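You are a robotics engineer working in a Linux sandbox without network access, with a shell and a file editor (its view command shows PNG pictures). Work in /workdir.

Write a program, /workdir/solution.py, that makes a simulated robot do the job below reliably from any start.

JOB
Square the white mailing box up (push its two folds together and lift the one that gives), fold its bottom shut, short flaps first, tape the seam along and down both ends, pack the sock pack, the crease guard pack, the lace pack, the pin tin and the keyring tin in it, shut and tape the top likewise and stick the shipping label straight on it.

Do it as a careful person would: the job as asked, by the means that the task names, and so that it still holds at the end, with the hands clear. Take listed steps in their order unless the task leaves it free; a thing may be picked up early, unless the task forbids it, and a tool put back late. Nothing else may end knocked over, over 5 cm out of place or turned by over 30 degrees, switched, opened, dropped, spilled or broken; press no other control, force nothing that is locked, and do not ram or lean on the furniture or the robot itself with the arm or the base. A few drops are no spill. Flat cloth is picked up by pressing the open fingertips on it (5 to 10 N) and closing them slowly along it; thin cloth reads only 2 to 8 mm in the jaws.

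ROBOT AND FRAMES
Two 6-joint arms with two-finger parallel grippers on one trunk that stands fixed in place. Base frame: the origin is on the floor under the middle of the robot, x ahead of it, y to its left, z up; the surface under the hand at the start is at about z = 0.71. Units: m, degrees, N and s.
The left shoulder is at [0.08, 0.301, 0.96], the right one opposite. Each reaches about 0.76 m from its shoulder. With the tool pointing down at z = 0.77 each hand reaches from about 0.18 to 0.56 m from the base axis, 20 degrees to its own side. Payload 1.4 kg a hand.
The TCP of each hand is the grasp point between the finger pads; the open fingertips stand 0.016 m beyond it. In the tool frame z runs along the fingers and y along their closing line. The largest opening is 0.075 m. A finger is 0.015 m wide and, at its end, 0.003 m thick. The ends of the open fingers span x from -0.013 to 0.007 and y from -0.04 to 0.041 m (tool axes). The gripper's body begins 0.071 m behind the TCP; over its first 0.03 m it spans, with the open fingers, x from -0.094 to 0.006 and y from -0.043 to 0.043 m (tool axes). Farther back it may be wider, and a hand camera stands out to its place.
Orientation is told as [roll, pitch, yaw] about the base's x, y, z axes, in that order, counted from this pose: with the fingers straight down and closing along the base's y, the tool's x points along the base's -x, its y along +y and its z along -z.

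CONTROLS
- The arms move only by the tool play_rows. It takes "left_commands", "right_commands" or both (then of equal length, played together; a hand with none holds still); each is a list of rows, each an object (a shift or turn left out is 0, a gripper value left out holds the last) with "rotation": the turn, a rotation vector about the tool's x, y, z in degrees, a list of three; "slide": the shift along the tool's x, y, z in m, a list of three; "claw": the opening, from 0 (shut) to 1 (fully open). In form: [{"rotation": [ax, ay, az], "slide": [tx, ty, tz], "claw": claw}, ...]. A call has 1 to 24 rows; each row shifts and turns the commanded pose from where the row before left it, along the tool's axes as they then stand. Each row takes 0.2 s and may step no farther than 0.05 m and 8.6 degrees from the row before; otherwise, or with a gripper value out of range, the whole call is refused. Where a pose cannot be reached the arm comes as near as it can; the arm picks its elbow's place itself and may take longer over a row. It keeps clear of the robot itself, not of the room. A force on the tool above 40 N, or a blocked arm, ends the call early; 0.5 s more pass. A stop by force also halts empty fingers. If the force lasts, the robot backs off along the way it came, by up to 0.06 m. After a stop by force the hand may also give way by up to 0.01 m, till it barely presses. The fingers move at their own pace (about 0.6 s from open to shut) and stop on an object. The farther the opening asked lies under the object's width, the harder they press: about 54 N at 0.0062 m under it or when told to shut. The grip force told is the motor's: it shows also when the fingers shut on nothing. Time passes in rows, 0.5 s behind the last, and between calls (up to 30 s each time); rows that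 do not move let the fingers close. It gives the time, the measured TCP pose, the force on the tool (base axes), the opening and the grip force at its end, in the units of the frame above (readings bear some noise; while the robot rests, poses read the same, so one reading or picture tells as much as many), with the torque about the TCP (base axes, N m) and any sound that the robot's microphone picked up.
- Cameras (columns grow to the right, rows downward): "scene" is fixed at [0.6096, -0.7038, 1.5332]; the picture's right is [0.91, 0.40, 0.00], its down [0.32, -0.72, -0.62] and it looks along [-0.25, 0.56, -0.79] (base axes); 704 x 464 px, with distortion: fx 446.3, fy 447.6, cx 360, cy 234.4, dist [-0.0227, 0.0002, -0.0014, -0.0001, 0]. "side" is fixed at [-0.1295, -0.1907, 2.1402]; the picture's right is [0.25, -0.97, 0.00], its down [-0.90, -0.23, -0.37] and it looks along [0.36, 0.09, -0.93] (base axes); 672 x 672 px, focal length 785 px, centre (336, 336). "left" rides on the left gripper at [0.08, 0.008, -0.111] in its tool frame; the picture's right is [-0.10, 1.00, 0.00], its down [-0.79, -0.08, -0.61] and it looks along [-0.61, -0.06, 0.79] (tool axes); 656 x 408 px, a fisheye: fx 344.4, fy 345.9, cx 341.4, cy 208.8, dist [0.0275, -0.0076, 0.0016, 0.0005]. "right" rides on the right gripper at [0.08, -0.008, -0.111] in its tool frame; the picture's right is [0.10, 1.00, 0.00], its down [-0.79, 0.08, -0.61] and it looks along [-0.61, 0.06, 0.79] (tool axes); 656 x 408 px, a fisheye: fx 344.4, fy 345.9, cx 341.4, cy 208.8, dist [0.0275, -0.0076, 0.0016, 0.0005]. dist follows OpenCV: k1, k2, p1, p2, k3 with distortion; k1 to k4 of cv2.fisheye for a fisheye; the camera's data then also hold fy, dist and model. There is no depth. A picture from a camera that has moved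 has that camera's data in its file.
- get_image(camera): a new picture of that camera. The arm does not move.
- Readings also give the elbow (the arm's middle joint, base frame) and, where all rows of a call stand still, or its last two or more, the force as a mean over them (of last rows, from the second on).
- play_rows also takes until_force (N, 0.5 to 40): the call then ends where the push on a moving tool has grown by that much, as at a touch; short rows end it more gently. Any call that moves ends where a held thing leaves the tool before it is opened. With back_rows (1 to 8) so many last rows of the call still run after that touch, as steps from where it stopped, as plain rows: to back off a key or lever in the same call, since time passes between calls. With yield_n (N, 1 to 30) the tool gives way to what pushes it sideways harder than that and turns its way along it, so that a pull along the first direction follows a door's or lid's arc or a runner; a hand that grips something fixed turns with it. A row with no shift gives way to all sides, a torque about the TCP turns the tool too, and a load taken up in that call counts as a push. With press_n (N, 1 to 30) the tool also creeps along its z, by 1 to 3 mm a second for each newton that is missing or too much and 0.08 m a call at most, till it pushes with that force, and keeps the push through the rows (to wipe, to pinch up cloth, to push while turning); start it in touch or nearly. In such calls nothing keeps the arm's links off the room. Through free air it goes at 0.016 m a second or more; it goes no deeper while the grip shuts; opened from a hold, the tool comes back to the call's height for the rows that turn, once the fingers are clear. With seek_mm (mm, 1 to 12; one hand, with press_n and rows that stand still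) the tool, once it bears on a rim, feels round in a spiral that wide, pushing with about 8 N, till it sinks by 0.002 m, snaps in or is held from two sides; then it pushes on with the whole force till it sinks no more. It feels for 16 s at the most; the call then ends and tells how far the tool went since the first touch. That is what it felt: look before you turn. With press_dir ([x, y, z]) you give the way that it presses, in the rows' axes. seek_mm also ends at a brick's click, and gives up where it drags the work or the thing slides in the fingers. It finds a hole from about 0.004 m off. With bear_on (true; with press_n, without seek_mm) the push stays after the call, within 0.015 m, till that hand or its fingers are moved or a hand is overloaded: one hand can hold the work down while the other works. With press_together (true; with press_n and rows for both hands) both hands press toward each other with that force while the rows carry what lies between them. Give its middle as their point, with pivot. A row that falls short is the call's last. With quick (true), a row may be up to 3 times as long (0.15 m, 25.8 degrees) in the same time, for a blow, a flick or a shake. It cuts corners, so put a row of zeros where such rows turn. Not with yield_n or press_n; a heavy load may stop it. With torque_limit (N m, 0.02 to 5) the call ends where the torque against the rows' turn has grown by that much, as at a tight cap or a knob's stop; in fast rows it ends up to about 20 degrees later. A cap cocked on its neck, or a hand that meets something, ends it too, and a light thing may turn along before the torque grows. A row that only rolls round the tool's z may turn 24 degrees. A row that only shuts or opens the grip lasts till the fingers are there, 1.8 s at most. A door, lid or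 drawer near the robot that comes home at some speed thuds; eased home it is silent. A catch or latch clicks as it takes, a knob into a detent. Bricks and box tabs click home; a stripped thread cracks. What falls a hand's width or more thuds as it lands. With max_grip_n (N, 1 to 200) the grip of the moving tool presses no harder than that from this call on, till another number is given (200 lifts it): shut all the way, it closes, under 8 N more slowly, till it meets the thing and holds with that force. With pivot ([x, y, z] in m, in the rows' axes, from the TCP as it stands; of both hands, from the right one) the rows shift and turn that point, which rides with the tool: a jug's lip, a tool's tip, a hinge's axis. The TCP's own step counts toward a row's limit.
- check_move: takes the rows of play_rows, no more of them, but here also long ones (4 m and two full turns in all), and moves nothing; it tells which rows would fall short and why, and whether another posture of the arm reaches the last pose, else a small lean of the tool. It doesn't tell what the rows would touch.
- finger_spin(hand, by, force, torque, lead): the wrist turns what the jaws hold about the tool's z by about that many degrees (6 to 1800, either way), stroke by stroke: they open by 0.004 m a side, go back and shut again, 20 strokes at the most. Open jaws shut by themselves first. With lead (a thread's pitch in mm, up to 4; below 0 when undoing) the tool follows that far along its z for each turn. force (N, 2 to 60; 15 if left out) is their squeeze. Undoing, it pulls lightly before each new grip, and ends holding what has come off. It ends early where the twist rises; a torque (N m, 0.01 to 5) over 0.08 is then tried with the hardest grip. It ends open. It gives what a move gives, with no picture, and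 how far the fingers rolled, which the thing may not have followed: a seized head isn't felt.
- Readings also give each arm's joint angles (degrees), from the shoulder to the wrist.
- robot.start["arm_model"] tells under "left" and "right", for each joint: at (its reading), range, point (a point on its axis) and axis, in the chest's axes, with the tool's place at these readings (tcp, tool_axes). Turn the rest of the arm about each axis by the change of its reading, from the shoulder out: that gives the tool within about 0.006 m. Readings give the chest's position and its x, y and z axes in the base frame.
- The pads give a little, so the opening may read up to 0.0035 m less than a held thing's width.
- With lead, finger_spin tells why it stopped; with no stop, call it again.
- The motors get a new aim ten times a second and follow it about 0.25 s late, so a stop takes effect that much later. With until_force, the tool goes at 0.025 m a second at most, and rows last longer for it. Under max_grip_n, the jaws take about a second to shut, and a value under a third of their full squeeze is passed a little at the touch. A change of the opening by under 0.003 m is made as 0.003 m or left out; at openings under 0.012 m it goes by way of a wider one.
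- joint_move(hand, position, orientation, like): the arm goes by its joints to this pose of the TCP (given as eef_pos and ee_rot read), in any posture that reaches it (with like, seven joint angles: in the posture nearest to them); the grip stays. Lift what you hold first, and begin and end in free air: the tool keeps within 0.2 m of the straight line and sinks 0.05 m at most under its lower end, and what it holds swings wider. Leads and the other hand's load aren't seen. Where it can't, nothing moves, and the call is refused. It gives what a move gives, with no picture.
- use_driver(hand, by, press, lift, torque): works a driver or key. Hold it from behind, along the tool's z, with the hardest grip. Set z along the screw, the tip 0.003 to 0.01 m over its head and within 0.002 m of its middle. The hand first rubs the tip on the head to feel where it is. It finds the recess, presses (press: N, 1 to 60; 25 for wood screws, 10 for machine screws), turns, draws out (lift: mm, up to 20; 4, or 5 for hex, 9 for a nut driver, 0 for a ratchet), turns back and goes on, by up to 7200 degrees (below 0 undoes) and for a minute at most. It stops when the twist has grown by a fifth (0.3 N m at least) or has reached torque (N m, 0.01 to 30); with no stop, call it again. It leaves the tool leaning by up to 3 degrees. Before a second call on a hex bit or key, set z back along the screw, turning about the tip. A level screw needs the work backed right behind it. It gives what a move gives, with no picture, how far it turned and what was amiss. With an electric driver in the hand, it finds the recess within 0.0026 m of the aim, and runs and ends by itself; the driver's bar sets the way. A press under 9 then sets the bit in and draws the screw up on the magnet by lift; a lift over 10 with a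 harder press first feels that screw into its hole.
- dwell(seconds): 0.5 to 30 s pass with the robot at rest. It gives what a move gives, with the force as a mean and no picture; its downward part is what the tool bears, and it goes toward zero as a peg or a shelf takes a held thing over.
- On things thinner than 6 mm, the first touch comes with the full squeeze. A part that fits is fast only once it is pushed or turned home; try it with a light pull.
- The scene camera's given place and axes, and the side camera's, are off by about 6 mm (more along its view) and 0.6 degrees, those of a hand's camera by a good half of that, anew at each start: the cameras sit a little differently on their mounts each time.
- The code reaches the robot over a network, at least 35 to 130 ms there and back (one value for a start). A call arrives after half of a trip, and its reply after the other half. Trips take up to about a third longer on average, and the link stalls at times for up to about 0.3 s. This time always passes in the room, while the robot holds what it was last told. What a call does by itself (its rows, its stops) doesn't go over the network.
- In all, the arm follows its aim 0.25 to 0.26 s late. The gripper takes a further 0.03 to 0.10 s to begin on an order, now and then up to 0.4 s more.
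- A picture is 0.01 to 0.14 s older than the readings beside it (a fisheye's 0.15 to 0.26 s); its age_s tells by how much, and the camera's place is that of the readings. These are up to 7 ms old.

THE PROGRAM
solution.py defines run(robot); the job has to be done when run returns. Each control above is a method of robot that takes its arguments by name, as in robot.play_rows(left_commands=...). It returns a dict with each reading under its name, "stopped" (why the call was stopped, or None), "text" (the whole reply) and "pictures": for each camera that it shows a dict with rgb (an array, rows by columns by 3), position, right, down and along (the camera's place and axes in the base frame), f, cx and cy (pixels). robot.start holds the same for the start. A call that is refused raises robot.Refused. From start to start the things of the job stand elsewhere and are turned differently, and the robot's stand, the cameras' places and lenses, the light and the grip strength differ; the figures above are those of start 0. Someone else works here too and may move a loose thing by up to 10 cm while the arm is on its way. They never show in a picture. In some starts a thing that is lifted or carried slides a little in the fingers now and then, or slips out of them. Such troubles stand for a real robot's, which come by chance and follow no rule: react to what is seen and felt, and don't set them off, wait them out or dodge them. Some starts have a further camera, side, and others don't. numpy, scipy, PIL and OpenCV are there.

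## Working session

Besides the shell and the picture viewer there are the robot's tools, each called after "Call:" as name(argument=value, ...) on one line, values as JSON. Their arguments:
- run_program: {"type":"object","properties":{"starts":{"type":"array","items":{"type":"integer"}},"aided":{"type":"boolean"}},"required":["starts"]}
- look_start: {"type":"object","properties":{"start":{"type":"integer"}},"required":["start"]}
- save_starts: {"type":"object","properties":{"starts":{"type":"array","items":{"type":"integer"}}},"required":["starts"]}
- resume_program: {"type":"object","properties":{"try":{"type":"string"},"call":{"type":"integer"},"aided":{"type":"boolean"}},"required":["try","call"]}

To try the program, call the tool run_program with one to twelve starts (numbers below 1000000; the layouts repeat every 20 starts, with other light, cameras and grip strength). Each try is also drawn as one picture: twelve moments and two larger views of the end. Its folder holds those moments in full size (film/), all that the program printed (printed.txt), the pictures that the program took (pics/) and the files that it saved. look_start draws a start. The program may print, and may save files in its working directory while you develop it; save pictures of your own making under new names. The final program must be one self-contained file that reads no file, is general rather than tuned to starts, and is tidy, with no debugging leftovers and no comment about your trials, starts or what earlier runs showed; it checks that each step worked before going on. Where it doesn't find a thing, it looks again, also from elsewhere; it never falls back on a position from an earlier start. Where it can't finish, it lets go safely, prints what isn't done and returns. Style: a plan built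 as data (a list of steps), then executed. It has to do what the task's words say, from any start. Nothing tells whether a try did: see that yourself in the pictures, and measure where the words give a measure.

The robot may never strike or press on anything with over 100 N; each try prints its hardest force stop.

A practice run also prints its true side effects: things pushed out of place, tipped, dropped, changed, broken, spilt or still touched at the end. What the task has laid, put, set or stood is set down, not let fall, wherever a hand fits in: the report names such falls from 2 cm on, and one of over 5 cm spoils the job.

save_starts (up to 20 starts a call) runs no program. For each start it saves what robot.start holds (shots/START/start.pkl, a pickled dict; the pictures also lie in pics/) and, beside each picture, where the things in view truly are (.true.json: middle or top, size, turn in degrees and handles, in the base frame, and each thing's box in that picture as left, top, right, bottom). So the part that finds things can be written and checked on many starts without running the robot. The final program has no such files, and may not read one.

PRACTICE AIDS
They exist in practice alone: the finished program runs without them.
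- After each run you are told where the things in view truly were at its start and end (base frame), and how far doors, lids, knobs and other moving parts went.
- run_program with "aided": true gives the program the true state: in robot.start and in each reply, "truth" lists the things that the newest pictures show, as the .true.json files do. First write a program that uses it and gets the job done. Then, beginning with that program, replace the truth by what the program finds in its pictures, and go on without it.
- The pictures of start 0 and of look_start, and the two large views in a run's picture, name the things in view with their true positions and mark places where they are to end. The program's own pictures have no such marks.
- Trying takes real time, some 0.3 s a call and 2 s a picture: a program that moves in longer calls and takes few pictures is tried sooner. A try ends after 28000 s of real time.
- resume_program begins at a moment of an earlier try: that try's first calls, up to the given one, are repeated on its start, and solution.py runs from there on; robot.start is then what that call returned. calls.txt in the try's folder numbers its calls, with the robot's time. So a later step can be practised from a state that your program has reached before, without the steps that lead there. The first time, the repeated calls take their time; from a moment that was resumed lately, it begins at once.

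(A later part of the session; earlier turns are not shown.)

```bash
cd /workdir; cat src/90_plan.py dev/hooks.py dev/looks.py dev/vis.py dev/full.py
```

```text
# ---------------------------------------------------------------- the plan

class Step(NamedTuple):
    """An aim, the action that reaches it, the look that follows, the test of what was seen, and what must hold before."""
    aim: str
    act: Callable
    look: Callable
    reached: Callable
    needs: tuple = ()
    tries: int = 4


def look_at_box(bench):
    find(bench, 'box')


def look_at_gun(bench):
    if not bench.holder(GUN):
        find(bench, GUN)


def look_at_item(name, bench):
    if bench.holder(name):
        put_item_back(bench)
    find(bench, name)


GUN_HOME = Step('put the tape gun back', return_gun, look_at_gun, gun_is_home)
IN_PLACE = Step('set the box on the work spot', shift_box, look_at_box, box_is_placed, (GUN_HOME,))
FLAT_IN_PLACE = Step('draw the flat box to the work spot', drag_flat_box, look_at_box, flat_box_is_placed)
SQUARE = Step('square the box up', square_box, look_at_box, box_is_square, (FLAT_IN_PLACE,), tries=7)
LABEL_READY = Step('take the label', take_label, look_at_label, lambda bench: bench.holder('label'))


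def turning(aim, reached, *needs):
    return Step(aim, roll_box, look_at_box, reached, needs, tries=6)


def taping_half(end, hand):
    gun = Step(f'take the tape gun in the {hand} hand', partial(fetch_gun, TAPING[hand]), look_at_gun, partial(gun_is_held, TAPING[hand]))
    return Step(f'tape the {hand} half of the {end} seam', partial(tape_half, hand), look_at_box, lambda bench: hand in bench.taped, (IN_PLACE, gun))


def taping_steps(end):
    long_flaps = Step(f'fold the long {end} flaps', fold_long_flaps, look_at_box, partial(flaps_are_past, LONG_SIDES, 42), (IN_PLACE,))
    return [long_flaps, taping_half(end, 'left'), taping_half(end, 'right'), GUN_HOME]


PLAN = [
    Step('find the things on the table', survey_table, lambda bench: None, lambda bench: bench.homes, tries=2),
    SQUARE,
    turning('turn the box bottom up', lambda bench: bench.box.top[2] < -0.9, SQUARE),
    Step('fold the short bottom flaps', partial(fold_short_flaps, OVER_BEND), look_at_box, partial(flaps_are_past, SHORT_SIDES, 84), (IN_PLACE,)),
    *taping_steps('bottom'),
    turning('tip the box on its side', lambda bench: bench.box.top[2] > -0.5),
    turning('turn the box top up', lambda bench: bench.box.top[2] > 0.9),
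    *(Step(f'pack the {name}', partial(pack, name), partial(look_at_item, name), partial(is_packed, name), (IN_PLACE,), tries=5) for name in GOODS),
    Step('fold the short top flaps', partial(fold_short_flaps, 105.0), look_at_box,
         lambda bench: flaps_are_past([LEFT], 84, bench) and flaps_are_past([RIGHT], 50, bench), (IN_PLACE,)),
    Step('tuck the far flap over the short ones', tuck_far_flap, look_at_box, partial(flaps_are_past, [FAR], 20), (IN_PLACE,)),
    *taping_steps('top'),
    Step('stick the label on', stick_label, look_at_label, lambda bench: bench.labelled, (IN_PLACE, LABEL_READY), tries=3),
]


def achieve(bench, step):
    """Act and look until the step's aim is seen to be reached."""
    for attempt in range(step.tries):
        if step.reached(bench):
            return
        for need in step.needs:
            bench.attempt = attempt
            achieve(bench, need)
        bench.attempt = attempt
        begin(bench, step.aim) #DEV
        try:
            step.act(bench)
        except Failed as trouble:
            print(f'{step.aim}: {trouble}')
            bench.back_off()
        step.look(bench)
    if not step.reached(bench):
        raise Failed(f'could not {step.aim}')


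def clear_hands(bench):
    """Set down what the hands still hold, and take them away from the work."""
    for attempt in range(2):
        with suppress(Failed):
            if attempt:
                bench.back_off()
            if bench.holder(GUN):
                return_gun(bench)
            if bench.loads['left']:
                put_item_back(bench)
            bench.retire()
            return


def run(robot):
    bench = Bench(Body(robot))
    for done, step in enumerate(PLAN):
        try:
            achieve(bench, step)
        except (Failed, robot.Refused) as trouble:
            print(f'Stopped: {trouble}. Not done: {"; ".join(rest.aim for rest in PLAN[done:])}.')
            break
    clear_hands(bench)

# ================= DEV ONLY
import os,sys,pickle,time,glob,json,traceback
np.set_printoptions(precision=3,suppress=True,linewidth=200)
_G=globals()
class _P(pickle.Pickler):
    def persistent_id(s,o):
        if isinstance(o,type) and _G.get(o.__name__) is o and o.__module__==_P.__module__: return o.__name__
class _U(pickle.Unpickler):
    def persistent_load(s,n): return _G[n]
def pdump(o,f):
    with open(f,'wb') as h: _P(h).dump(o)
def pload(f):
    with open(f,'rb') as h: return _U(h).load()
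class Spy:
    def __init__(s,robot):
        s.r=robot; s.start=robot.start; s.Refused=robot.Refused; s.last=robot.start; s.truth={}; s.n=0; s.note(robot.start); s.body=None; s.extra={}
        s.log='/workdir/state/%d_%d.log'%(time.time(),os.getpid())
    def __reduce__(s): return (dict,())
    def note(s,r):
        for t in r.get('truth') or []: s.truth[t['name'].replace('white mailing ','')]=t
    def __getattr__(s,name):
        f=getattr(s.r,name)
        def g(**kw):
            r=f(**kw); s.note(r); s.n+=1
            if 'time' in r:
                s.last=r
                if s.body is not None: s.dump()
            ex={k:v for k,v in r.items() if not(k.endswith(('_eef_pos','_ee_rot','_ft_force','_ft_torque','_width','_grip_force','_joint angles','_elbow','_mean force')) or k in('stopped','text','time','truth','pictures','chest position','chest axes','taken') or 'allow a turn' in k or (k,str(v))==('heard','rip') or k in('stops so far','head pan, tilt'))}
            if ex or r.get('stopped'): print('  !!',s.n,r.get('time'),name,ex,r.get('stopped'))
            return r
        return g
    def dump(s):
        import io
        b=io.BytesIO(); _P(b).dump((s.body,s.extra)); r=s.last
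        with open(s.log,'ab') as h: pickle.dump((np.r_[r['left_eef_pos'],r['right_eef_pos']],r['time'],s.n,b.getvalue()),h)
def load_state(spy):
    import io
    best=None; here=np.r_[spy.start['left_eef_pos'],spy.start['right_eef_pos']]
    for f in sorted(glob.glob('/workdir/state/*.log'))[::-1][:60]:
        with open(f,'rb') as h:
            while True:
                try: p,t,n,b=pickle.load(h)
                except Exception: break
                d=np.abs(p-here).max()+abs(t-spy.start['time'])*1e-3
                if best is None or d<=best[0]-(0 if best[3]==f else 1e-9): best=(d,n,b,f)
        if best and best[0]<3e-4: break
    if best is None or best[0]>0.008: body,extra,n=pload(glob.glob('/workdir/state/*_t64.pkl')[0])[0],{},41; assert abs(spy.start['time']-64)<1,best and best[0]
    else: body,extra=_U(io.BytesIO(best[2])).load(); n=best[1]
    body.sounds=[]; body.robot=spy; spy.n=n; spy.body=body; spy.extra=extra
    for a in body.arms.values(): a.read(spy.start)
    print('== RESUMED',n); return body,extra
def crop(v,c,half=60,s=5,g=0.7,step=10):
    x0,y0=int(c[0]-half),int(c[1]-half)
    M=np.array([[s,0,-x0*s],[0,s,-y0*s]],float)
    im=cv2.warpAffine(cv2.cvtColor(v.rgb,cv2.COLOR_RGB2BGR),M,(2*half*s,2*half*s),flags=cv2.INTER_CUBIC); im=(255*(im/255.)**g).astype(np.uint8)
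    for k in range(-(-x0//step)*step,x0+2*half,step): cv2.line(im,((k-x0)*s,0),((k-x0)*s,6),(0,255,255)); k%(2*step) or cv2.putText(im,str(k),((k-x0)*s-12,18),0,0.4,(0,255,255))
    for k in range(-(-y0//step)*step,y0+2*half,step): cv2.line(im,(0,(k-y0)*s),(6,(k-y0)*s),(0,255,255)); k%(2*step) or cv2.putText(im,str(k),(8,(k-y0)*s+4),0,0.4,(0,255,255))
    return im,(lambda p:tuple(np.round((np.array(p)-[x0,y0])*s).astype(int).tolist()))
def tri(obs):
    A=np.zeros((3,3));b=np.zeros(3)
    for v,px in obs:
        r=v.pose.R@v.bearings(np.array(px,float)); P=np.eye(3)-np.outer(r,r); A+=P; b+=P@v.pose.p
    p=np.linalg.solve(A,b); return p,[np.linalg.norm(v.project(p)-px).round(1) for v,px in obs]
SIDES={'left':(1,0),'right':(-1,0),'front':(0,-1),'back':(0,1)}
def truth_box(T,guess=None,say=True):
    T={k:t for k,t in T.items()}; obs=[]; box=Box(Pose())
    for n in ('box right wall','box left wall'):
        if n in T: box.corner=180-T[n]['now']
    if 'box back wall' in T: box.corner=T['box back wall']['now']
    if guess is not None: box.flaps=dict(guess.flaps)
    for n,sd in SIDES.items():
        k='box' if n=='front' else f'box {n} wall'
        if k in T: obs.append((box.wall(sd)[0](CARD/2*Y),T[k]['centre']))
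        for e,en in ((-1,'bottom'),(1,'top')):
            k=f'box {n} {en} flap'
            if k in T: box.flaps[sd,e]=T[k]['now']; obs.append((box.flap(sd,e)((0,0,FLAP/2)),T[k]['centre']))
    a,b=(np.array(v) for v in zip(*obs)); r,rs=Rotation.align_vectors(b-b.mean(0),a-a.mean(0)); R=r.as_matrix()
    box.pose=Pose(b.mean(0)-R@a.mean(0),R)
    if say: print('   box',box.pose.p,'u',R[:,0].round(2),'w',R[:,2].round(2),'yaw %.1f corner %.1f'%(heading(R[:,0]),box.corner),'fit mm %.1f/%d'%(np.abs(box.pose(a)-b).max()*1000,len(a)),*[e+':'+','.join('%.0f'%box.flaps[sd,k] for sd in SIDES.values()) for e,k in(('B',-1),('T',1))])
    return box

DEV={}
_print=print
def print(*a,**k):
    if 'spy' in DEV and 'file' not in k and not DEV.get('v'):
        for f in 'log.txt','notes.txt':
            with open(f,'a') as h: _print(*a,file=h)
    else: _print(*a,**k)
def fmt(a):
    if isinstance(a,(float,np.floating)): return '%.4g'%a
    return str(a)
def note(*a,look=0,cams=('scene',),verbose=0):
    if 'spy' in DEV: print(DEV['spy'].n,*map(fmt,a),file=open('notes.txt','a'))
    if 'spy' not in DEV or verbose>DEV.get('v',0) or a[0] in('posture','clamp','packing') and a[-1]>0: return
    print('   ',*map(fmt,a),flush=True)
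    if look: glance(DEV['bench'])
def contacts(tag): pass
def begin(bench,aim):
    DEV['aim']=aim
    if 'spy' in DEV: mark(bench.body,aim.replace(' ','_')+'#%d'%bench.attempt)
def mark(body,tag): body.robot.dump(); print('== MARK',tag,'call',body.robot.n,'time',body.robot.last['time'],'cpu %.0f'%time.process_time(),flush=True)
def true_thing(name,T,belief=None):
    """what the truth says, in the program's terms"""
    flat=lambda t,turn_by:Pose(t['centre'],rz(t['yaw']+turn_by))
    if name=='box':
        b=truth_box(T,say=False); sx=np.sign(b.pose.R[1,0]); sz=belief.top_end if belief else 1; sy=sx*sz
        o=Box(b.pose@Pose(R=np.diag([sx,sy,sz])),90+sz*(b.corner-90)); o.top_end=sz; names={v:k for k,v in SIDES.items()}
        for (side,end) in o.flaps:
            k=((int(sx*side[0]),int(sy*side[1])),int(sz*end))
            o.flaps[side,end]=b.flaps[k] if 'box %s %s flap'%(names[k[0]],'top' if k[1]>0 else 'bottom') in T or not belief else belief.flaps[side,end]
        return o.upright()
    if name==GUN: return GUN_SHAPE.at(flat(T['red tape gun'],0)@Pose((.0366,.0099,0)))
    if name==FEEDER: return FEEDER_SHAPE.at(flat(T['shipping label'],90) if 'shipping label' in T and abs(T['shipping label']['centre'][2]-.791)<.003 else flat(T['label feeder'],90)@Pose((-.026,0,.038)))
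    if name in GOODS:
        return Item(GOODS[name],60<T[name].get('tilt',0)<120 and not GOODS[name].round).at(flat(T[name],0))
    if name in BOARDS:
        t=T['prize board' if name==BOARDS[0] else 'tan work board']; return board(*t['size'][:2]).at(flat(t,0))
    foot=flat(T['mailing box leaflet'],90)@Pose((-.103,0,-.133))
    if name=='leaflet': return LEAFLET_SHAPE.at(foot)
    return TABLE_SHAPE.at(Pose((foot.p[0]-.34,0,TABLE)))
ALL=lambda:('box',GUN,FEEDER,*GOODS,*BOARDS,'leaflet','table')
def brief(name,t):
    s='%s %.3f %.3f %.3f yaw %.1f'%(name,*t.pose.p,heading(t.pose.axis(0)))
    if name=='box': s+=' cor %.0f top %s '%(t.corner,t.top.round(1))+' '.join(','.join('%.0f'%t.flaps[sd,e] for sd in SHORT_SIDES+LONG_SIDES) for e in(1,-1))
    return s
def directions_for(bench,name):
    if name=='box': return {h:(125*SIDE[h],48) for h in HANDS if not bench.loads[h]}
    if name in GOODS: return {'left':(160,85 if is_packed(name,bench) else 70)}
    return {'right':(170,62)}
class TrueEyes:
    """stand-in for perception: takes the same pictures, believes the truth"""
    def fresh(s): DEV['spy'].truth={}
    def T(s): return DEV['spy'].truth
    def record(s,kind,name,bench,views,true):
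        meta=[{k:v for k,v in vars(w).items() if k not in('rgb','free')} for w in views]
        with open('looks.log','ab') as h: _P(h).dump(dict(kind=kind,name=name,aim=DEV.get('aim'),views=meta,things=dict(bench.things),loads=dict(bench.loads),arms=bench.body.arms,true=true,T=dict(s.T()),time=DEV['spy'].last['time']))
    def survey_table(s,bench):
        views=survey(bench.body)+[bench.body.look('scene')]
        T=s.T(); known=pload('/workdir/dev/layout_T.pkl'); far=lambda K:sum(np.linalg.norm(np.subtract(K[n]['centre'],T[n]['centre'])) for n in('box','sock pack','shipping label','lace pack') if n in T and n in K)
        DEV['spy'].truth={**min(known,key=far),**T}
        true={n:true_thing(n,s.T()) for n in ALL()}; s.record('survey',None,bench,views,true)
        bench.things.update(true); bench.homes={n:t.pose for n,t in true.items()}
    def seen(s,bench,name):
        try: return true_thing(name,s.T(),bench.things[name])
        except Exception as e: note('no truth for',name,repr(e)); return None
    def find(s,bench,name):
        s.fresh(); d=directions_for(bench,name)
        if name=='box' and 'seam' in DEV['aim']: d={h:(112*SIDE[h],35) for h in HANDS}
        views=look_over(bench,bench.things[name].points(),d); t=s.seen(bench,name); s.record('find',name,bench,views,t)
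        if t: note('found',brief(name,t),'off %.0f mm %.1f deg'%tuple(np.array(t.pose.gap(bench.things[name].pose))*(1000,1)) if name!='box' or t.top_end==bench.box.top_end else ''); bench.things[name]=t
        if name=='box': bench.taped={h for h in HANDS if h in DEV['aim'] and DEV.get('cut')==DEV['aim']}
    def confirm(s,bench,name):
        s.fresh(); bench.body.stay(HANDS,rest=1); views=glance(bench); t=s.seen(bench,name); s.record('confirm',name,bench,views,t)
        if t and (np.linalg.norm(t.pose.p-bench.things[name].pose.p)>0.006 or (not getattr(t,'round',0) and abs(wrap(heading(t.pose.axis(0))-heading(bench.things[name].pose.axis(0)),180))>3)):
            note('moved',brief(name,t)); bench.things[name]=t; raise Failed(f'the {name} has been moved')
    def look_at_grip(s,bench,hand):
        bench.keep_hold(hand); s.fresh(); views=[bench.body.look(hand)]; t=s.T().get('red tape gun'); l=bench.loads[hand]; d=None
        if t: d=(bench.body.pose(hand)@l.grip.inverse()).inverse()(np.array(t['centre']))-(-.0366,-.0099,0)
        s.record('grip',hand,bench,views,d)
        if t and 'handles' in t:
            h=(bench.body.pose(hand)@l.grip.inverse()).inverse()(np.array(t['handles'][0])); c=d+(-.0366,-.0099,0); a=-angle_of(c[0]-h[0],c[2]-h[2]); spin=angle_of(c[0]-h[0],c[1]-h[1])-angle_of(.0934,.0171); roll=bench.gun_hold==BY_THE_ROLL; R=rz(spin) if roll else ry(a)
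            move=Pose((c-R@vec(-.0366,-.0099,0))*((1,1,0) if roll else (1,0,1)),R); note('grip',hand,(d*1000).round(),'pivot %.1f spin %.1f'%(a,spin)); bench.load(hand,l._replace(grip=move.inverse()@l.grip))
    def look_at_label(s,bench):
        if 'stick' in DEV['aim']:
            s.find(bench,'box'); t=s.T().get('shipping label')
            if t: p=bench.box.pose.inverse()(t['centre'])-DECK*Z; note('label',(p*1000).round(),wrap(t['yaw']-heading(bench.box.pose.axis(0))+90,180),t['tilt']); bench.labelled=abs(p[2])<.004
        else: s.fresh(); s.record('label',None,bench,glance(bench),None)
_look=Body.look
def _counted(s,name):
    v=_look(s,name); v.index=DEV['pics']=DEV.get('pics',-1)+1; v.state={h:(a.goal.copy(),a.width) for h,a in s.arms.items()}; return v
Body.look=_counted
def _tape_half(act,bench): act(bench); DEV['cut']=DEV['aim']
PLAN=[st._replace(act=partial(_tape_half,st.act)) if 'half' in st.aim else st for st in PLAN]
def play_plan(robot,first=None,last=None,eyes=TrueEyes):
    spy=Spy(robot); aims=[st.aim for st in PLAN]; index=lambda t:next(i for i,a in enumerate(aims) if t in a)
    if robot.start['time']>0.5: body,extra=load_state(spy); bench=extra['bench']; i0=index(first) if first else extra['step']
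    else: body=spy.body=Body(spy); bench=spy.extra['bench']=Bench(body); i0=0
    DEV.update(spy=spy,bench=bench,eyes=eyes(),aim='')
    for i in range(i0,index(last)+1 if last else len(PLAN)):
        spy.extra['step']=i
        try: achieve(bench,PLAN[i])
        except Failed as e: _print('STOPPED',e); mark(body,'stopped'); return
    if not last: clear_hands(bench)
    mark(body,'end'); print('.\n'*0,end='')
def offline(run_dir,call):
    import io
    t=float([l for l in open(run_dir+'/calls.txt') if l.split()[0]==str(call)][0].split()[1])
    for f in sorted(glob.glob('/workdir/state/*.log'))[::-1]:
        with open(f,'rb') as h:
            while True:
                try: p,tt,n,b=pickle.load(h)
                except Exception: break
                if abs(n-call)<90 and abs(tt-t)<0.051: return _U(io.BytesIO(b)).load()[1]['bench']
exec(open('/workdir/dev/env.py').read())
def renew(n,t):
    if n=='box': return t
    if n in GOODS: return Item(GOODS[n],abs(t.size[1]-GOODS[n].size[1])>1e-4).at(t.pose)
    if n in BOARDS: return board(*2*t.parts[0].half[:2]).at(t.pose)
    return {GUN:GUN_SHAPE,FEEDER:FEEDER_SHAPE,'leaflet':LEAFLET_SHAPE,'table':TABLE_SHAPE}[n].at(t.pose)
def bench_of(L):
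    body=Body.__new__(Body); body.arms=L['arms']; b=Bench(body); b.things=dict(L['things']); b.loads=dict(L['loads']); return b
def read_looks(run):
    d=glob.glob('/workdir/runs/%s*'%run)[0]; files=[f for f in sorted(glob.glob(d+'/pics/*.png'),key=lambda f:int(os.path.basename(f).split('_')[0])) if not os.path.basename(f).startswith('000_')]; out=[]
    with open(d+'/looks.log','rb') as h:
        while True:
            try: L=_U(h).load()
            except EOFError: break
            vs=[]
            for m in L['views']:
                v=View.__new__(View); v.__dict__.update(m); v.focal,v.centre,v.dist=map(np.float32,(v.focal,v.centre,v.dist)); v.file=files[v.index]; assert v.name in v.file,(v.name,v.file); vs.append(v)
            L['views']=vs; out.append(L); L['things']={n:renew(n,t) for n,t in L['things'].items()}
            if L['kind']=='survey': L['true']={n:renew(n,t) for n,t in L['true'].items()}
            elif L['kind'] in('find','confirm') and L['true']: L['true']=renew(L['name'],L['true'])
    return out
def pics(L):
    for v in L['views']:
        v.rgb=cv2.cvtColor(cv2.imread(v.file),cv2.COLOR_BGR2RGB); v.free=np.ones(v.rgb.shape[:2],np.float32)
        if v.name in HANDS: v.mask_gripper(L['arms'][v.name].mount,v.state[v.name][1])
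    return L['views']
def states_of(run):
    import io
    d=glob.glob('/workdir/runs/%s*'%run)[0]; times={round(float(l.split()[1]),1) for l in open(d+'/calls.txt') if l.split()[0].isdigit()}; best=None
    def records(f,keep):
        rec=[]
        with open(f,'rb') as h:
            while True:
                try: r=pickle.load(h); rec.append(r if keep else r[:3])
                except Exception: break
        return rec
    for f in sorted(glob.glob('/workdir/state/*.log'))[::-1][:int(os.environ.get("LOGS",14))]:
        rec=records(f,0); sc=sum(round(r[1],1) in times for r in rec)-3*sum(round(r[1],1) not in times for r in rec)
        if best is None or sc>best[0]: best=(sc,f)
    return {r[2]:(r[1],(lambda b:lambda:_U(io.BytesIO(b)).load()[1]['bench'])(r[3])) for r in records(best[1],1)}
def tape_trace(S,a,z):
    for n in range(a,z+1):
        if n in S:
            b=S[n][1](); arm=b.body.arms['left']; r=b.body.arms['right']; ins=b.box.pose.inverse(); f=lambda p:((ins(p)-DECK*Z)*1000).round().astype(int)
            g=(ins@arm.pose@TAPING_GRIP.inverse()); lead=angle_of(-g.R[2,0],-g.R[0,0])
            print(n,'aim',f(arm.target(arm.contact)),'at',f(arm.pose(arm.contact)),'lead %.0f'%lead,'push',(ins.R@arm.push).round(1),'F',(ins.R@arm.force).round(),'w%.1f'%(arm.width*1000),'R',(ins.R@r.miss*1000).round().astype(int),b.body.heard[:22] if b.body.heard!='None' else '')
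exec(open('/workdir/dev/looks.py').read())
EDG=[(a,b) for a in range(8) for b in range(a) if bin(a^b).count('1')==1]
def corners(bl): return bl.pose(np.array([[(i>>k&1)*2-1 for k in range(3)] for i in range(8)])*bl.half)
def wire(im,v,blocks,col,s=1):
    for bl in blocks:
        c=corners(bl)
        for a,b in EDG:
            p=np.linspace(c[a],c[b],9)
            if ((p-v.pose.p)@v.pose.R)[:,2].min()>0.01: cv2.polylines(im,[np.round((v.project(p)+.5)*s*8-4).astype(np.int32)],False,col,1,cv2.LINE_AA,3)
def bgr(v,s=1): 
    im=cv2.cvtColor(v.rgb,cv2.COLOR_RGB2BGR); return im if s==1 else cv2.resize(im,None,fx=s,fy=s,interpolation=cv2.INTER_CUBIC if s>1 else cv2.INTER_AREA)
def sheet(ims,cols,f,scale=1):
    h=max(i.shape[0] for i in ims); w=max(i.shape[1] for i in ims); rows=-(-len(ims)//cols); o=np.zeros((rows*h,cols*w,3),np.uint8)
    for k,i in enumerate(ims): o[k//cols*h:k//cols*h+i.shape[0],k%cols*w:k%cols*w+i.shape[1]]=i
    cv2.imwrite(f,o if scale==1 else cv2.resize(o,None,fx=scale,fy=scale,interpolation=cv2.INTER_AREA))
def label(im,t): cv2.putText(im,str(t),(4,18),0,0.6,(0,0,0),3); cv2.putText(im,str(t),(4,18),0,0.6,(0,255,255),1); return im
def run(robot): play_plan(robot)
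```

```bash
cd /workdir; cat src/55_square.py src/60_box.py
```

```text
# ---------------------------------------------------------------- squaring the flat box up

SQUARED = 102.0


def tip_at(point, R):
    return Pose(point - rotated(R, TIP), R)


def lying(x, y, angle):
    """The pose of the flat box whose length has this heading."""
    return Pose(triple(x, y, TABLE + 0.0065), rz(angle) @ rx(90))


def flat_spots(bench):
    """A score for places (x, y, heading) of the flat box: it wants room between the boards, for the hands, and to rise."""
    boards = [Block(block.pose, 2 * block.half + Z) for name in BOARDS for block in bench.things[name].blocks()]
    leaflet, edge, things = bench.things['leaflet'].blocks(), bench.things['table'].pose.p[0], bench.obstacles('box', 'table', *BOARDS)
    flat = Box(lying(0, 0, 90), 178)
    folds, inside = Folds(flat), flat.pose.inverse()
    outline = inside(np.vstack([flat.points(), folds.frame(times(vec(0.015, -LENGTH - WIDTH - 0.015), Y))]) * (1, 1, 0) + TABLE * Z)
    risen = inside(folds.box(90).points())
    tools = {'left': inside @ folds.stop(SQUARED), 'right': inside @ folds.tool(-LENGTH - WIDTH - 0.014, 0, 0)}

    def score(rows):
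        poses = lying(*rows.T[..., None])
        rooms = [distances(boards + leaflet, poses(outline)), distances(ROBOT_BLOCKS + leaflet, poses(risen)) + 0.006]
        rooms += [bench.balls(hand, bench.body.arms[hand].roughly(poses @ tool), 0).clear_of(things) + 0.004 for hand, tool in tools.items()]
        x, y, angle = rows.T
        facing = 90 + angle_of(x - 0.06, y + WIDTH / 2) / 2
        room = sum(np.minimum(part.min(axis=1) / 0.018, 1) for part in rooms)
        return room - 10 * np.abs(x - max(0.35, edge + 0.1)) - 5 * np.abs(y + 0.1) - np.abs(angle - facing) / 30

    return score, search(score, (0.27, -0.22, 82), (0.47, 0.1, 100), count=80)


def is_near(pose, goal, distance, angle):
    return np.linalg.norm((pose.p - goal.p)[:2]) < distance and abs(wrap(heading(pose.axis(0)) - heading(goal.axis(0)))) < angle


def flat_box_is_placed(bench):
    pose = bench.box.pose
    if bench.box.corner < 170:
        return True
    score, (place, best) = flat_spots(bench)
    return is_near(pose, lying(*place), 0.008, 2.5) or score(vec(*pose.p[:2], heading(pose.axis(0)))[None])[0] > best - 0.45


def draw_along(bench, goal, force):
    """Slide the box to its goal under the fingertips of both hands, which bear on it with this force; then let go."""
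    body, start = bench.body, bench.box.pose
    steps = [lying(*step.p[:2], heading(step.axis(0))) for step in [start, *straight(start, goal, 0.008, 2, least=4)]]
    paths = {hand: [step @ steps[0].inverse() @ arm.target.shifted(arm.miss * (1, 1, 0)) for step in steps[1:]] for hand, arm in body.arms.items()}
    ends = {hand: path[-1] for hand, path in paths.items()}
    body.must(body.follow(paths, {hand: force * (unit(path[-1].p - path[0].p + 1e-6) / 3 - Z) for hand, path in paths.items()}, rest=2))
    body.insist(ends)
    body.move(ends, dict.fromkeys(HANDS, -force * Z))
    body.withdraw(dict.fromkeys(HANDS, 0.04 * Z))
    bench.box = bench.box.at(goal)


def drag_flat_box(bench):
    body, start, goal = bench.body, bench.box.pose, lying(*flat_spots(bench)[1][0])
    ahead = np.clip(0.37 - (start.p[0] + goal.p[0]) / 2, -0.1, 0.1)
    tips = {hand: tip_at(start((0.11 * SIDE[hand], 0.002, ahead)), rz(heading(start.axis(0)) - 90) @ tool_axes(-8 * SIDE[hand])) for hand in HANDS}
    bench.travel({hand: tip.shifted(0.04 * Z) for hand, tip in tips.items()}, claw=0)
    confirm(bench, 'box')
    body.move(tips, step=0.012)
    body.move(tips, dict.fromkeys(HANDS, -5 * Z), rest=1)
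    draw_along(bench, goal, 5)


class Folds:
    """The ground plan of the lying box: the origin is under the fold that stays down, y points away from the other."""

    def __init__(self, box):
        along = unit(box.pose.axis(0) * (1, 1, 0))
        corner = box.wall(FAR)[0].p + LENGTH / 2 * along
        self.frame = Pose((*corner[:2], TABLE), rz(heading(along) - 90))

    def slide(self, by):
        self.frame = self.frame @ Pose(by * Y)

    def box(self, angle):
        """The box whose walls have come up by this angle."""
        centre = (self.rising(angle) + (0, CARD)) / 2
        return Box(self.frame @ Pose((0, *centre), rz(90) @ rx(90)), 180 - angle)

    def tool(self, y, z, tilt):
        """Shut fingers whose inner edge is at this place, the hand leaning to the left by `tilt`."""
        R = tool_axes(-tilt)
        edge = -0.003 * R[:, 1] * (1 if y > -0.05 else -1)
        return self.frame @ tip_at(vec(0, y, z) - edge, R)

    def stop(self, angle):
        """The left fingertips against the fold that stays down. The hand leans away from the wall as that comes up."""
        return self.tool(0, np.interp(angle, (65, 95), (0.003, 0.012)), np.interp(angle, (45, SQUARED), (30, 46)))

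    def lifter(self, angle, by=(0, 0)):
        """The right fingertips on the fold that gives."""
        return self.tool(*self.rising(angle) + by, np.interp(angle, (20, 90), (-35, -22)))

    def presser(self, angle):
        """The left fingertips on the upper wall."""
        return self.frame @ tip_at(vec(0, *self.rising(angle) + (0.15, CARD)), tool_axes(-10))

    def force(self, y, z):
        return self.frame.R @ vec(0, y, z)

    @staticmethod
    def rising(angle):
        """Where the fold that gives is, when its wall has come up by this angle."""
        return vec(-LENGTH - WIDTH * cos(angle), CARD + WIDTH * sin(angle))


def tip_gap(body):
    return np.linalg.norm(body.pose('left')(TIP) - body.pose('right')(TIP))


def squeeze_folds(body, folds, left, right, force, **options):
    way = unit(folds.frame(CARD * Z) - right(TIP))
    push = {'left': -force * way * (1, 1, 0) - 3 * Z, 'right': force * way}
    body.must(body.move({'left': left, 'right': right}, push, step=0.008, swing=3, **options))


def part_folds(bench, folds, wanted):
    """Push the folds together, lifting the one that gives, until the walls part.

    The fingertips' edges must bear on the middle of the folds: on the outer corners they would hold the box shut."""
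    body, span, stop = bench.body, LENGTH + WIDTH, folds.stop(0)
    beside = partial(folds.tool, -span - 0.014)
    bench.travel({'left': stop.shifted(0.05 * Z), 'right': beside(0.05, 0)}, claw=0)
    confirm(bench, 'box')
    body.move({'left': stop.shifted(0.012 * Z), 'right': beside(0.012, 0)})
    body.settle(HANDS)
    body.move({'left': stop, 'right': beside(0, 0)}, dict.fromkeys(HANDS, -3 * Z), step=0.005, rest=1)
    height = wanted = wanted + np.clip(body.pose('right')(TIP)[2] - TABLE, -0.003, 0.003)
    note('touch', body.pose('left')(TIP)[2] - TABLE - 0.0015, body.pose('right')(TIP)[2] - TABLE) #DEV
    body.move({'right': folds.tool(-span - 0.006, height, 0)}, step=0.004)
    body.settle(['right'], 0.001)
    for _ in range(4):
        body.move({'right': folds.tool(-span, height, 0)}, step=0.003, rest=1)
        note('height', body.pose('right')(TIP)[2] - TABLE - wanted, verbose=1) #DEV
        error = TABLE + wanted - body.pose('right')(TIP)[2]
        if abs(error) < 0.0008:
            break
        height += 0.8 * error
    squeeze_folds(body, folds, stop, folds.tool(-span, height, 0), 5, rest=1)
    lifted = partial(folds.tool, -span * cos(7), height + span * sin(7))
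    squeeze_folds(body, folds, stop, lifted(0), 6)
    squeeze_folds(body, folds, stop, lifted(-35), 7, rest=1)
    flat = tip_gap(body)
    for force in (11, 14, 17, 20, 23):
        squeeze_folds(body, folds, stop, lifted(-35), force, rest=3)
        note('press', force, flat - tip_gap(body), body.arms['left'].force[1], body.arms['right'].force[1]) #DEV
        if body.arms['left'].force[1] - body.arms['right'].force[1] < 8:
            raise Failed('the fingertips slipped off the folds')
        if flat - tip_gap(body) > 0.0025:
            return
    raise Failed('the folds did not give')


def catch_folds(bench, folds, angle):
    """Put the fingertips to the folds of a box that is partly open."""
    stop = folds.stop(angle)
    bench.travel({'left': stop.shifted(folds.force(0.025, 0.035)), 'right': folds.lifter(angle, (-0.03, 0.01))}, claw=0)
    confirm(bench, 'box')
    bench.body.move({'left': stop.shifted(folds.force(0.01, 0.004))}, step=0.012)
    bench.body.settle(HANDS)
    squeeze_folds(bench.body, folds, stop, folds.lifter(angle), 0)


def raise_walls(body, folds, start):
    """Carry the fold that gives along its arc to past square, where the right hand alone can hold it for a moment."""
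    for angle in np.linspace(start, SQUARED, int((SQUARED - start) / 13) + 2)[1:]:
        squeeze_folds(body, folds, folds.stop(angle), folds.lifter(angle), np.interp(angle, (20, 40, 60, 100), (10, 7, 5, 4)))
    body.move({'right': folds.lifter(SQUARED)}, {'right': folds.force(2.5, -12)}, rest=1)
    for place in (0.05, 0.07, 46), (0.08, 0.2, 35), (-0.05, 0.205, 10):
        body.move({'left': folds.tool(*place)})


def bend_over(body, folds, seconds):
    """With the left fingertips on the upper wall, hold the box far past square, so that its creases take a set."""
    pushes, angles = {'left': folds.force(1.5, -10), 'right': 0 * Z}, between(SQUARED, 135, 3)
    body.move({'left': folds.presser(SQUARED)}, step=0.01)
    body.move({'left': folds.presser(SQUARED)}, {'left': folds.force(1, -8)}, rest=1)
    body.follow({'left': map(folds.presser, angles), 'right': map(folds.lifter, angles)},
                {hand: stretched([body.arms[hand].push, push], len(angles)) for hand, push in pushes.items()}, rest=1)
    note('bent', *(body.arms[hand].miss * 1000 for hand in HANDS), body.arms['left'].force) #DEV
    body.move({'right': folds.lifter(90, (-0.04, 0.02))})
    body.call('dwell', seconds=seconds)
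    angles = between(135, 95, 4)
    body.follow({'left': map(folds.presser, angles)}, {'left': stretched([pushes['left'], -2 * Z, 0 * Z], len(angles))})
    body.move({'left': folds.presser(90).shifted(0.04 * Z)}, step=0.015)


def square_box(bench):
    folds, angle = Folds(bench.box), 180 - bench.box.corner
    folds.slide(0.006)
    if angle < 10:
        part_folds(bench, folds, (0.0095, 0.0105, 0.0085)[bench.attempt % 3])
    else:
        catch_folds(bench, folds, angle)
    bench.box = folds.box(60)
    raise_walls(bench.body, folds, max(angle, 20))
    bend_over(bench.body, folds, 14)
    bench.box = folds.box(90)


def box_is_square(bench):
    return bench.box.corner < 98


# ---------------------------------------------------------------- turning the box over

CLAMP_FORCE, CLAMP_WIDTH, FIRM_LEAN = 8.0, 0.04, 15.0


def resting(box, centre, R):
    """The pose of the box when it has these axes and touches the table."""
    return Pose((*centre[:2], TABLE - box.at(Pose(R=R)).points()[:, 2].min()), R)


class Carry:
    """The way of the box, just above the table, between fingertips on its short walls.

    It comes down `tilted` on an edge, and from there it twists between the fingertips to its goal while the wrists stay up."""

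    def __init__(self, bench, tilted, goal, most_lean=FIRM_LEAN):
        start, self.most_lean = bench.box.pose, most_lean
        distance, angle = start.gap(tilted)
        self.share = np.r_[0, 0, np.linspace(0, 1, 4 * int(max(angle / 9, distance / 0.03, 1)) + 1), 1, 1, 1]
        steps = [resting(bench.box, step.p, step.R) for step in map(partial(start.toward, tilted), self.share[:-2])] + [goal] * 2
        self.poses = stacked(steps)
        self.poses.p[2:-3, 2] += 0.012
        self.inward, self.paths, self.margin = {}, {}, 1.0
        for hand in HANDS:
            self.plan(bench, hand, np.clip(start.R[2].round() + tilted.R[2].round(), -1, 1))

    def plan(self, bench, hand, up):
        """The fingertips bear high up on the wall. They carry weight only while they stand nearly square to it."""
        poses, share = self.poses, self.share
        end = np.sign(poses[0].axis(0)[1]) * SIDE[hand]
        inward = self.inward[hand] = -end * poses.axis(0)
        spots = poses((end * (LENGTH / 2 + CARD), 0.05 * up[1], 0))
        spots[[0, -1]] -= 0.018 * inward[[0, -1]]
        frames = poses.R.copy()
        frames[-2:] = turn(0.7 * poses[-3].gap(poses[-1])[1] * cross(Z, inward[-1])) @ frames[-3]
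        blocks, own = bench.obstacles('box'), bench.box.at(Pose()).blocks()

        def tools(rows, at=slice(None)):
            spin, first, bulge, last = rows.T[..., None]
            lean = first + (last - first) * share[at] + 4 * bulge * share[at] * (1 - share[at])
            R = frames[at] @ rx(spin) @ ry(np.clip(lean, -self.most_lean, self.most_lean) - 90 * end)
            rise = up[2] * (0.039 - (CLAMP_WIDTH / 2 + 0.003) * np.abs(sin(spin)) - 0.008 * np.abs(cos(spin)))
            return touching(spots[at] + times(rise, poses[at].axis(2)), inward[at], R, CLAMP_WIDTH)

        def score(rows, at=np.r_[0, 1, 4:len(share) - 4:4, -3, -2, -1]):
            q = bench.body.arms[hand].roughly(tools(rows, at))
            balls = bench.balls(hand, q, CLAMP_WIDTH)
            margins = joint_margin(q) / 8, balls.clear_of(blocks) / 0.015, balls.without_tips().seen_from(poses[at]).clear_of(own) / 0.008
            slant = np.maximum(np.abs(rows[:, 1:]).max(axis=1) - FIRM_LEAN, 0)
            return np.minimum(np.min(margins, axis=(0, 2)), 1) - np.abs(np.diff(q, axis=1)).max(axis=(1, 2)) / 300 - slant / 15

        span = vec(180, self.most_lean, 8, self.most_lean)
        best, margin = search(score, -span, span, count=200)
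        note('clamp', hand, best.round(), margin) #DEV
        self.paths[hand], self.margin = tools(best[None])[0], min(self.margin, margin)

    def run(self, bench):
        if self.margin < -0.6 - (self.most_lean - FIRM_LEAN) / 15:
            raise Failed('the hands cannot clamp the box where it is')
        body = bench.body

        def tools(at):
            return {hand: path[at] for hand, path in self.paths.items()}

        def pushes(at, force, lift):
            return {hand: force * inward[at] + lift * Z for hand, inward in self.inward.items()}

        bench.travel(tools(0), claw=CLAMP_WIDTH)
        confirm(bench, 'box')
        body.settle(HANDS)
        body.move(tools(1), step=0.007)
        body.move(tools(1), pushes(1, CLAMP_FORCE, 0.55), rest=2)
        body.must(body.follow(tools(slice(2, -2)), pushes(slice(2, -2), CLAMP_FORCE, 0.55), rest=1))
        body.move(tools(-2), pushes(-2, CLAMP_FORCE / 2, -1), step=0.007)
        body.withdraw(pushes(-1, -0.018, 0))
        bench.box = bench.box.at(self.poses[-1]).upright()


def work_spot(bench, box):
    """Where the box stands best when it is this way up, as the pose of its footprint."""
    edge, leaflet = bench.things['table'].pose.p[0], bench.things['leaflet'].pose.p[0]
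    left, right = (bench.things[name].points()[:, 1] for name in BOARDS)
    x = min(max(0.365, edge + 0.105), leaflet - (0.15 if box.top[0] > 0.7 else 0.11))
    on_its_head = box.top[2] < -0.7
    y = np.clip(np.clip(0, right.max() + 0.135, left.min() - 0.135), -0.075 if on_its_head else -0.045, 0.01)
    return Pose((x, y, TABLE), rz(90 + 2.5 * on_its_head + heading(vec(x - 0.06, y)) / 3))


def can_be_led(box):
    return box.pose.R[2, 2] > 0.7 and all(abs(box.flaps[side, 1]) < 15 for side in SHORT_SIDES + LONG_SIDES)


def box_is_placed(bench):
    """Before a step is tried again, the box has to stand more exactly."""
    box, slack = bench.box, 0.6 if bench.attempt else 1
    if can_be_led(box):
        return is_near(box.pose, work_spot(bench, box), 0.02 * slack, 6 * slack) and abs(box.corner - 90) < 6
    return is_near(box.pose, work_spot(bench, box), 0.026 * slack, 8 * slack)


def lead_box(bench, goal):
    """Pinch both upper short flaps, and so bring the open box to its goal and back into square."""
    body, box = bench.body, bench.box
    steps = [box.pose, *straight(box.pose, goal, 0.012, 3, least=5)]
    boxes = [box.at(step).sheared(corner) for step, corner in zip(steps, np.linspace(box.corner, 90 + (90 - box.corner) / 5, len(steps)))]
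    paths = {}
    for hand, side in zip(HANDS, SHORT_SIDES):
        edges = stacked([state.flap(side, 1) @ Pose((FLAP - 0.008) * Z) for state in boxes])
        way = edges[[0, 0, -1, -1]].shifted(times(vec(0.035, 0, 0, 0.035), Z))
        axes = bench.posture(hand, lambda axes: way @ Pose(R=axes), [boxes[0], boxes[-1]], axes_from(-Z, -side[0] * X), (60, 0, 0), 0.04)
        paths[hand] = edges @ Pose(R=axes)
    starts, ends = ({hand: path[at] for hand, path in paths.items()} for at in (0, -1))
    bench.travel({hand: start.shifted(0.035 * Z) for hand, start in starts.items()}, claw=0.045)
    confirm(bench, 'box')
    body.move(starts, step=0.012)
    body.grip(HANDS, 0, 30)
    body.move({hand: start.shifted(0.012 * Z) for hand, start in starts.items()}, step=0.006)
    body.must(body.follow({hand: path.shifted(0.012 * Z) for hand, path in paths.items()}, rest=2))
    body.insist(ends)
    body.move({hand: body.goal(hand).shifted(-0.012 * Z) for hand in HANDS}, step=0.005, rest=1)
    body.move(ends, step=0.005)
    body.grip(HANDS, 0.03)
    body.move({hand: end.shifted(0.035 * Z) for hand, end in ends.items()}, step=0.015)
    bench.box = boxes[-1].sheared(90.0)


def shift_box(bench):
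    spot, start = work_spot(bench, bench.box), bench.box.pose
    goal = resting(bench.box, spot.p, spot.R @ rz(-heading(start.axis(0))) @ start.R)
    if can_be_led(bench.box):
        lead_box(bench, goal)
    elif bench.box.top[2] > 0.7 and flaps_are_past(SHORT_SIDES, 50, bench):
        press_seam(bench, HANDS, 0.11, 9)
        draw_along(bench, goal, 9)
    else:
        Carry(bench, goal, goal, 30).run(bench)


def roll_box(bench):
    """Tip the box over by a quarter turn, away from the robot; or first shift it, if the hands have no room for that."""
    start = bench.box.pose
    rolled = rx(90) @ rz(-heading(start.axis(0))) @ start.R
    spot = work_spot(bench, bench.box.at(Pose(R=rz(90) @ rolled)))
    goal = resting(bench.box, spot.p, spot.R @ rolled)
    depth = WIDTH / 2 + CARD if abs(rolled[2, 2]) > 0.7 else HEIGHT / 2 + FLAP
    tilted = goal.turned(turn(-(8 if goal.p[2] > start.p[2] else 20) * spot.axis(0)), spot(depth * Y))
    carry = Carry(bench, tilted, goal)
    if carry.margin > 0.1 or box_is_placed(bench):
        carry.run(bench)
    else:
        shift_box(bench)
```

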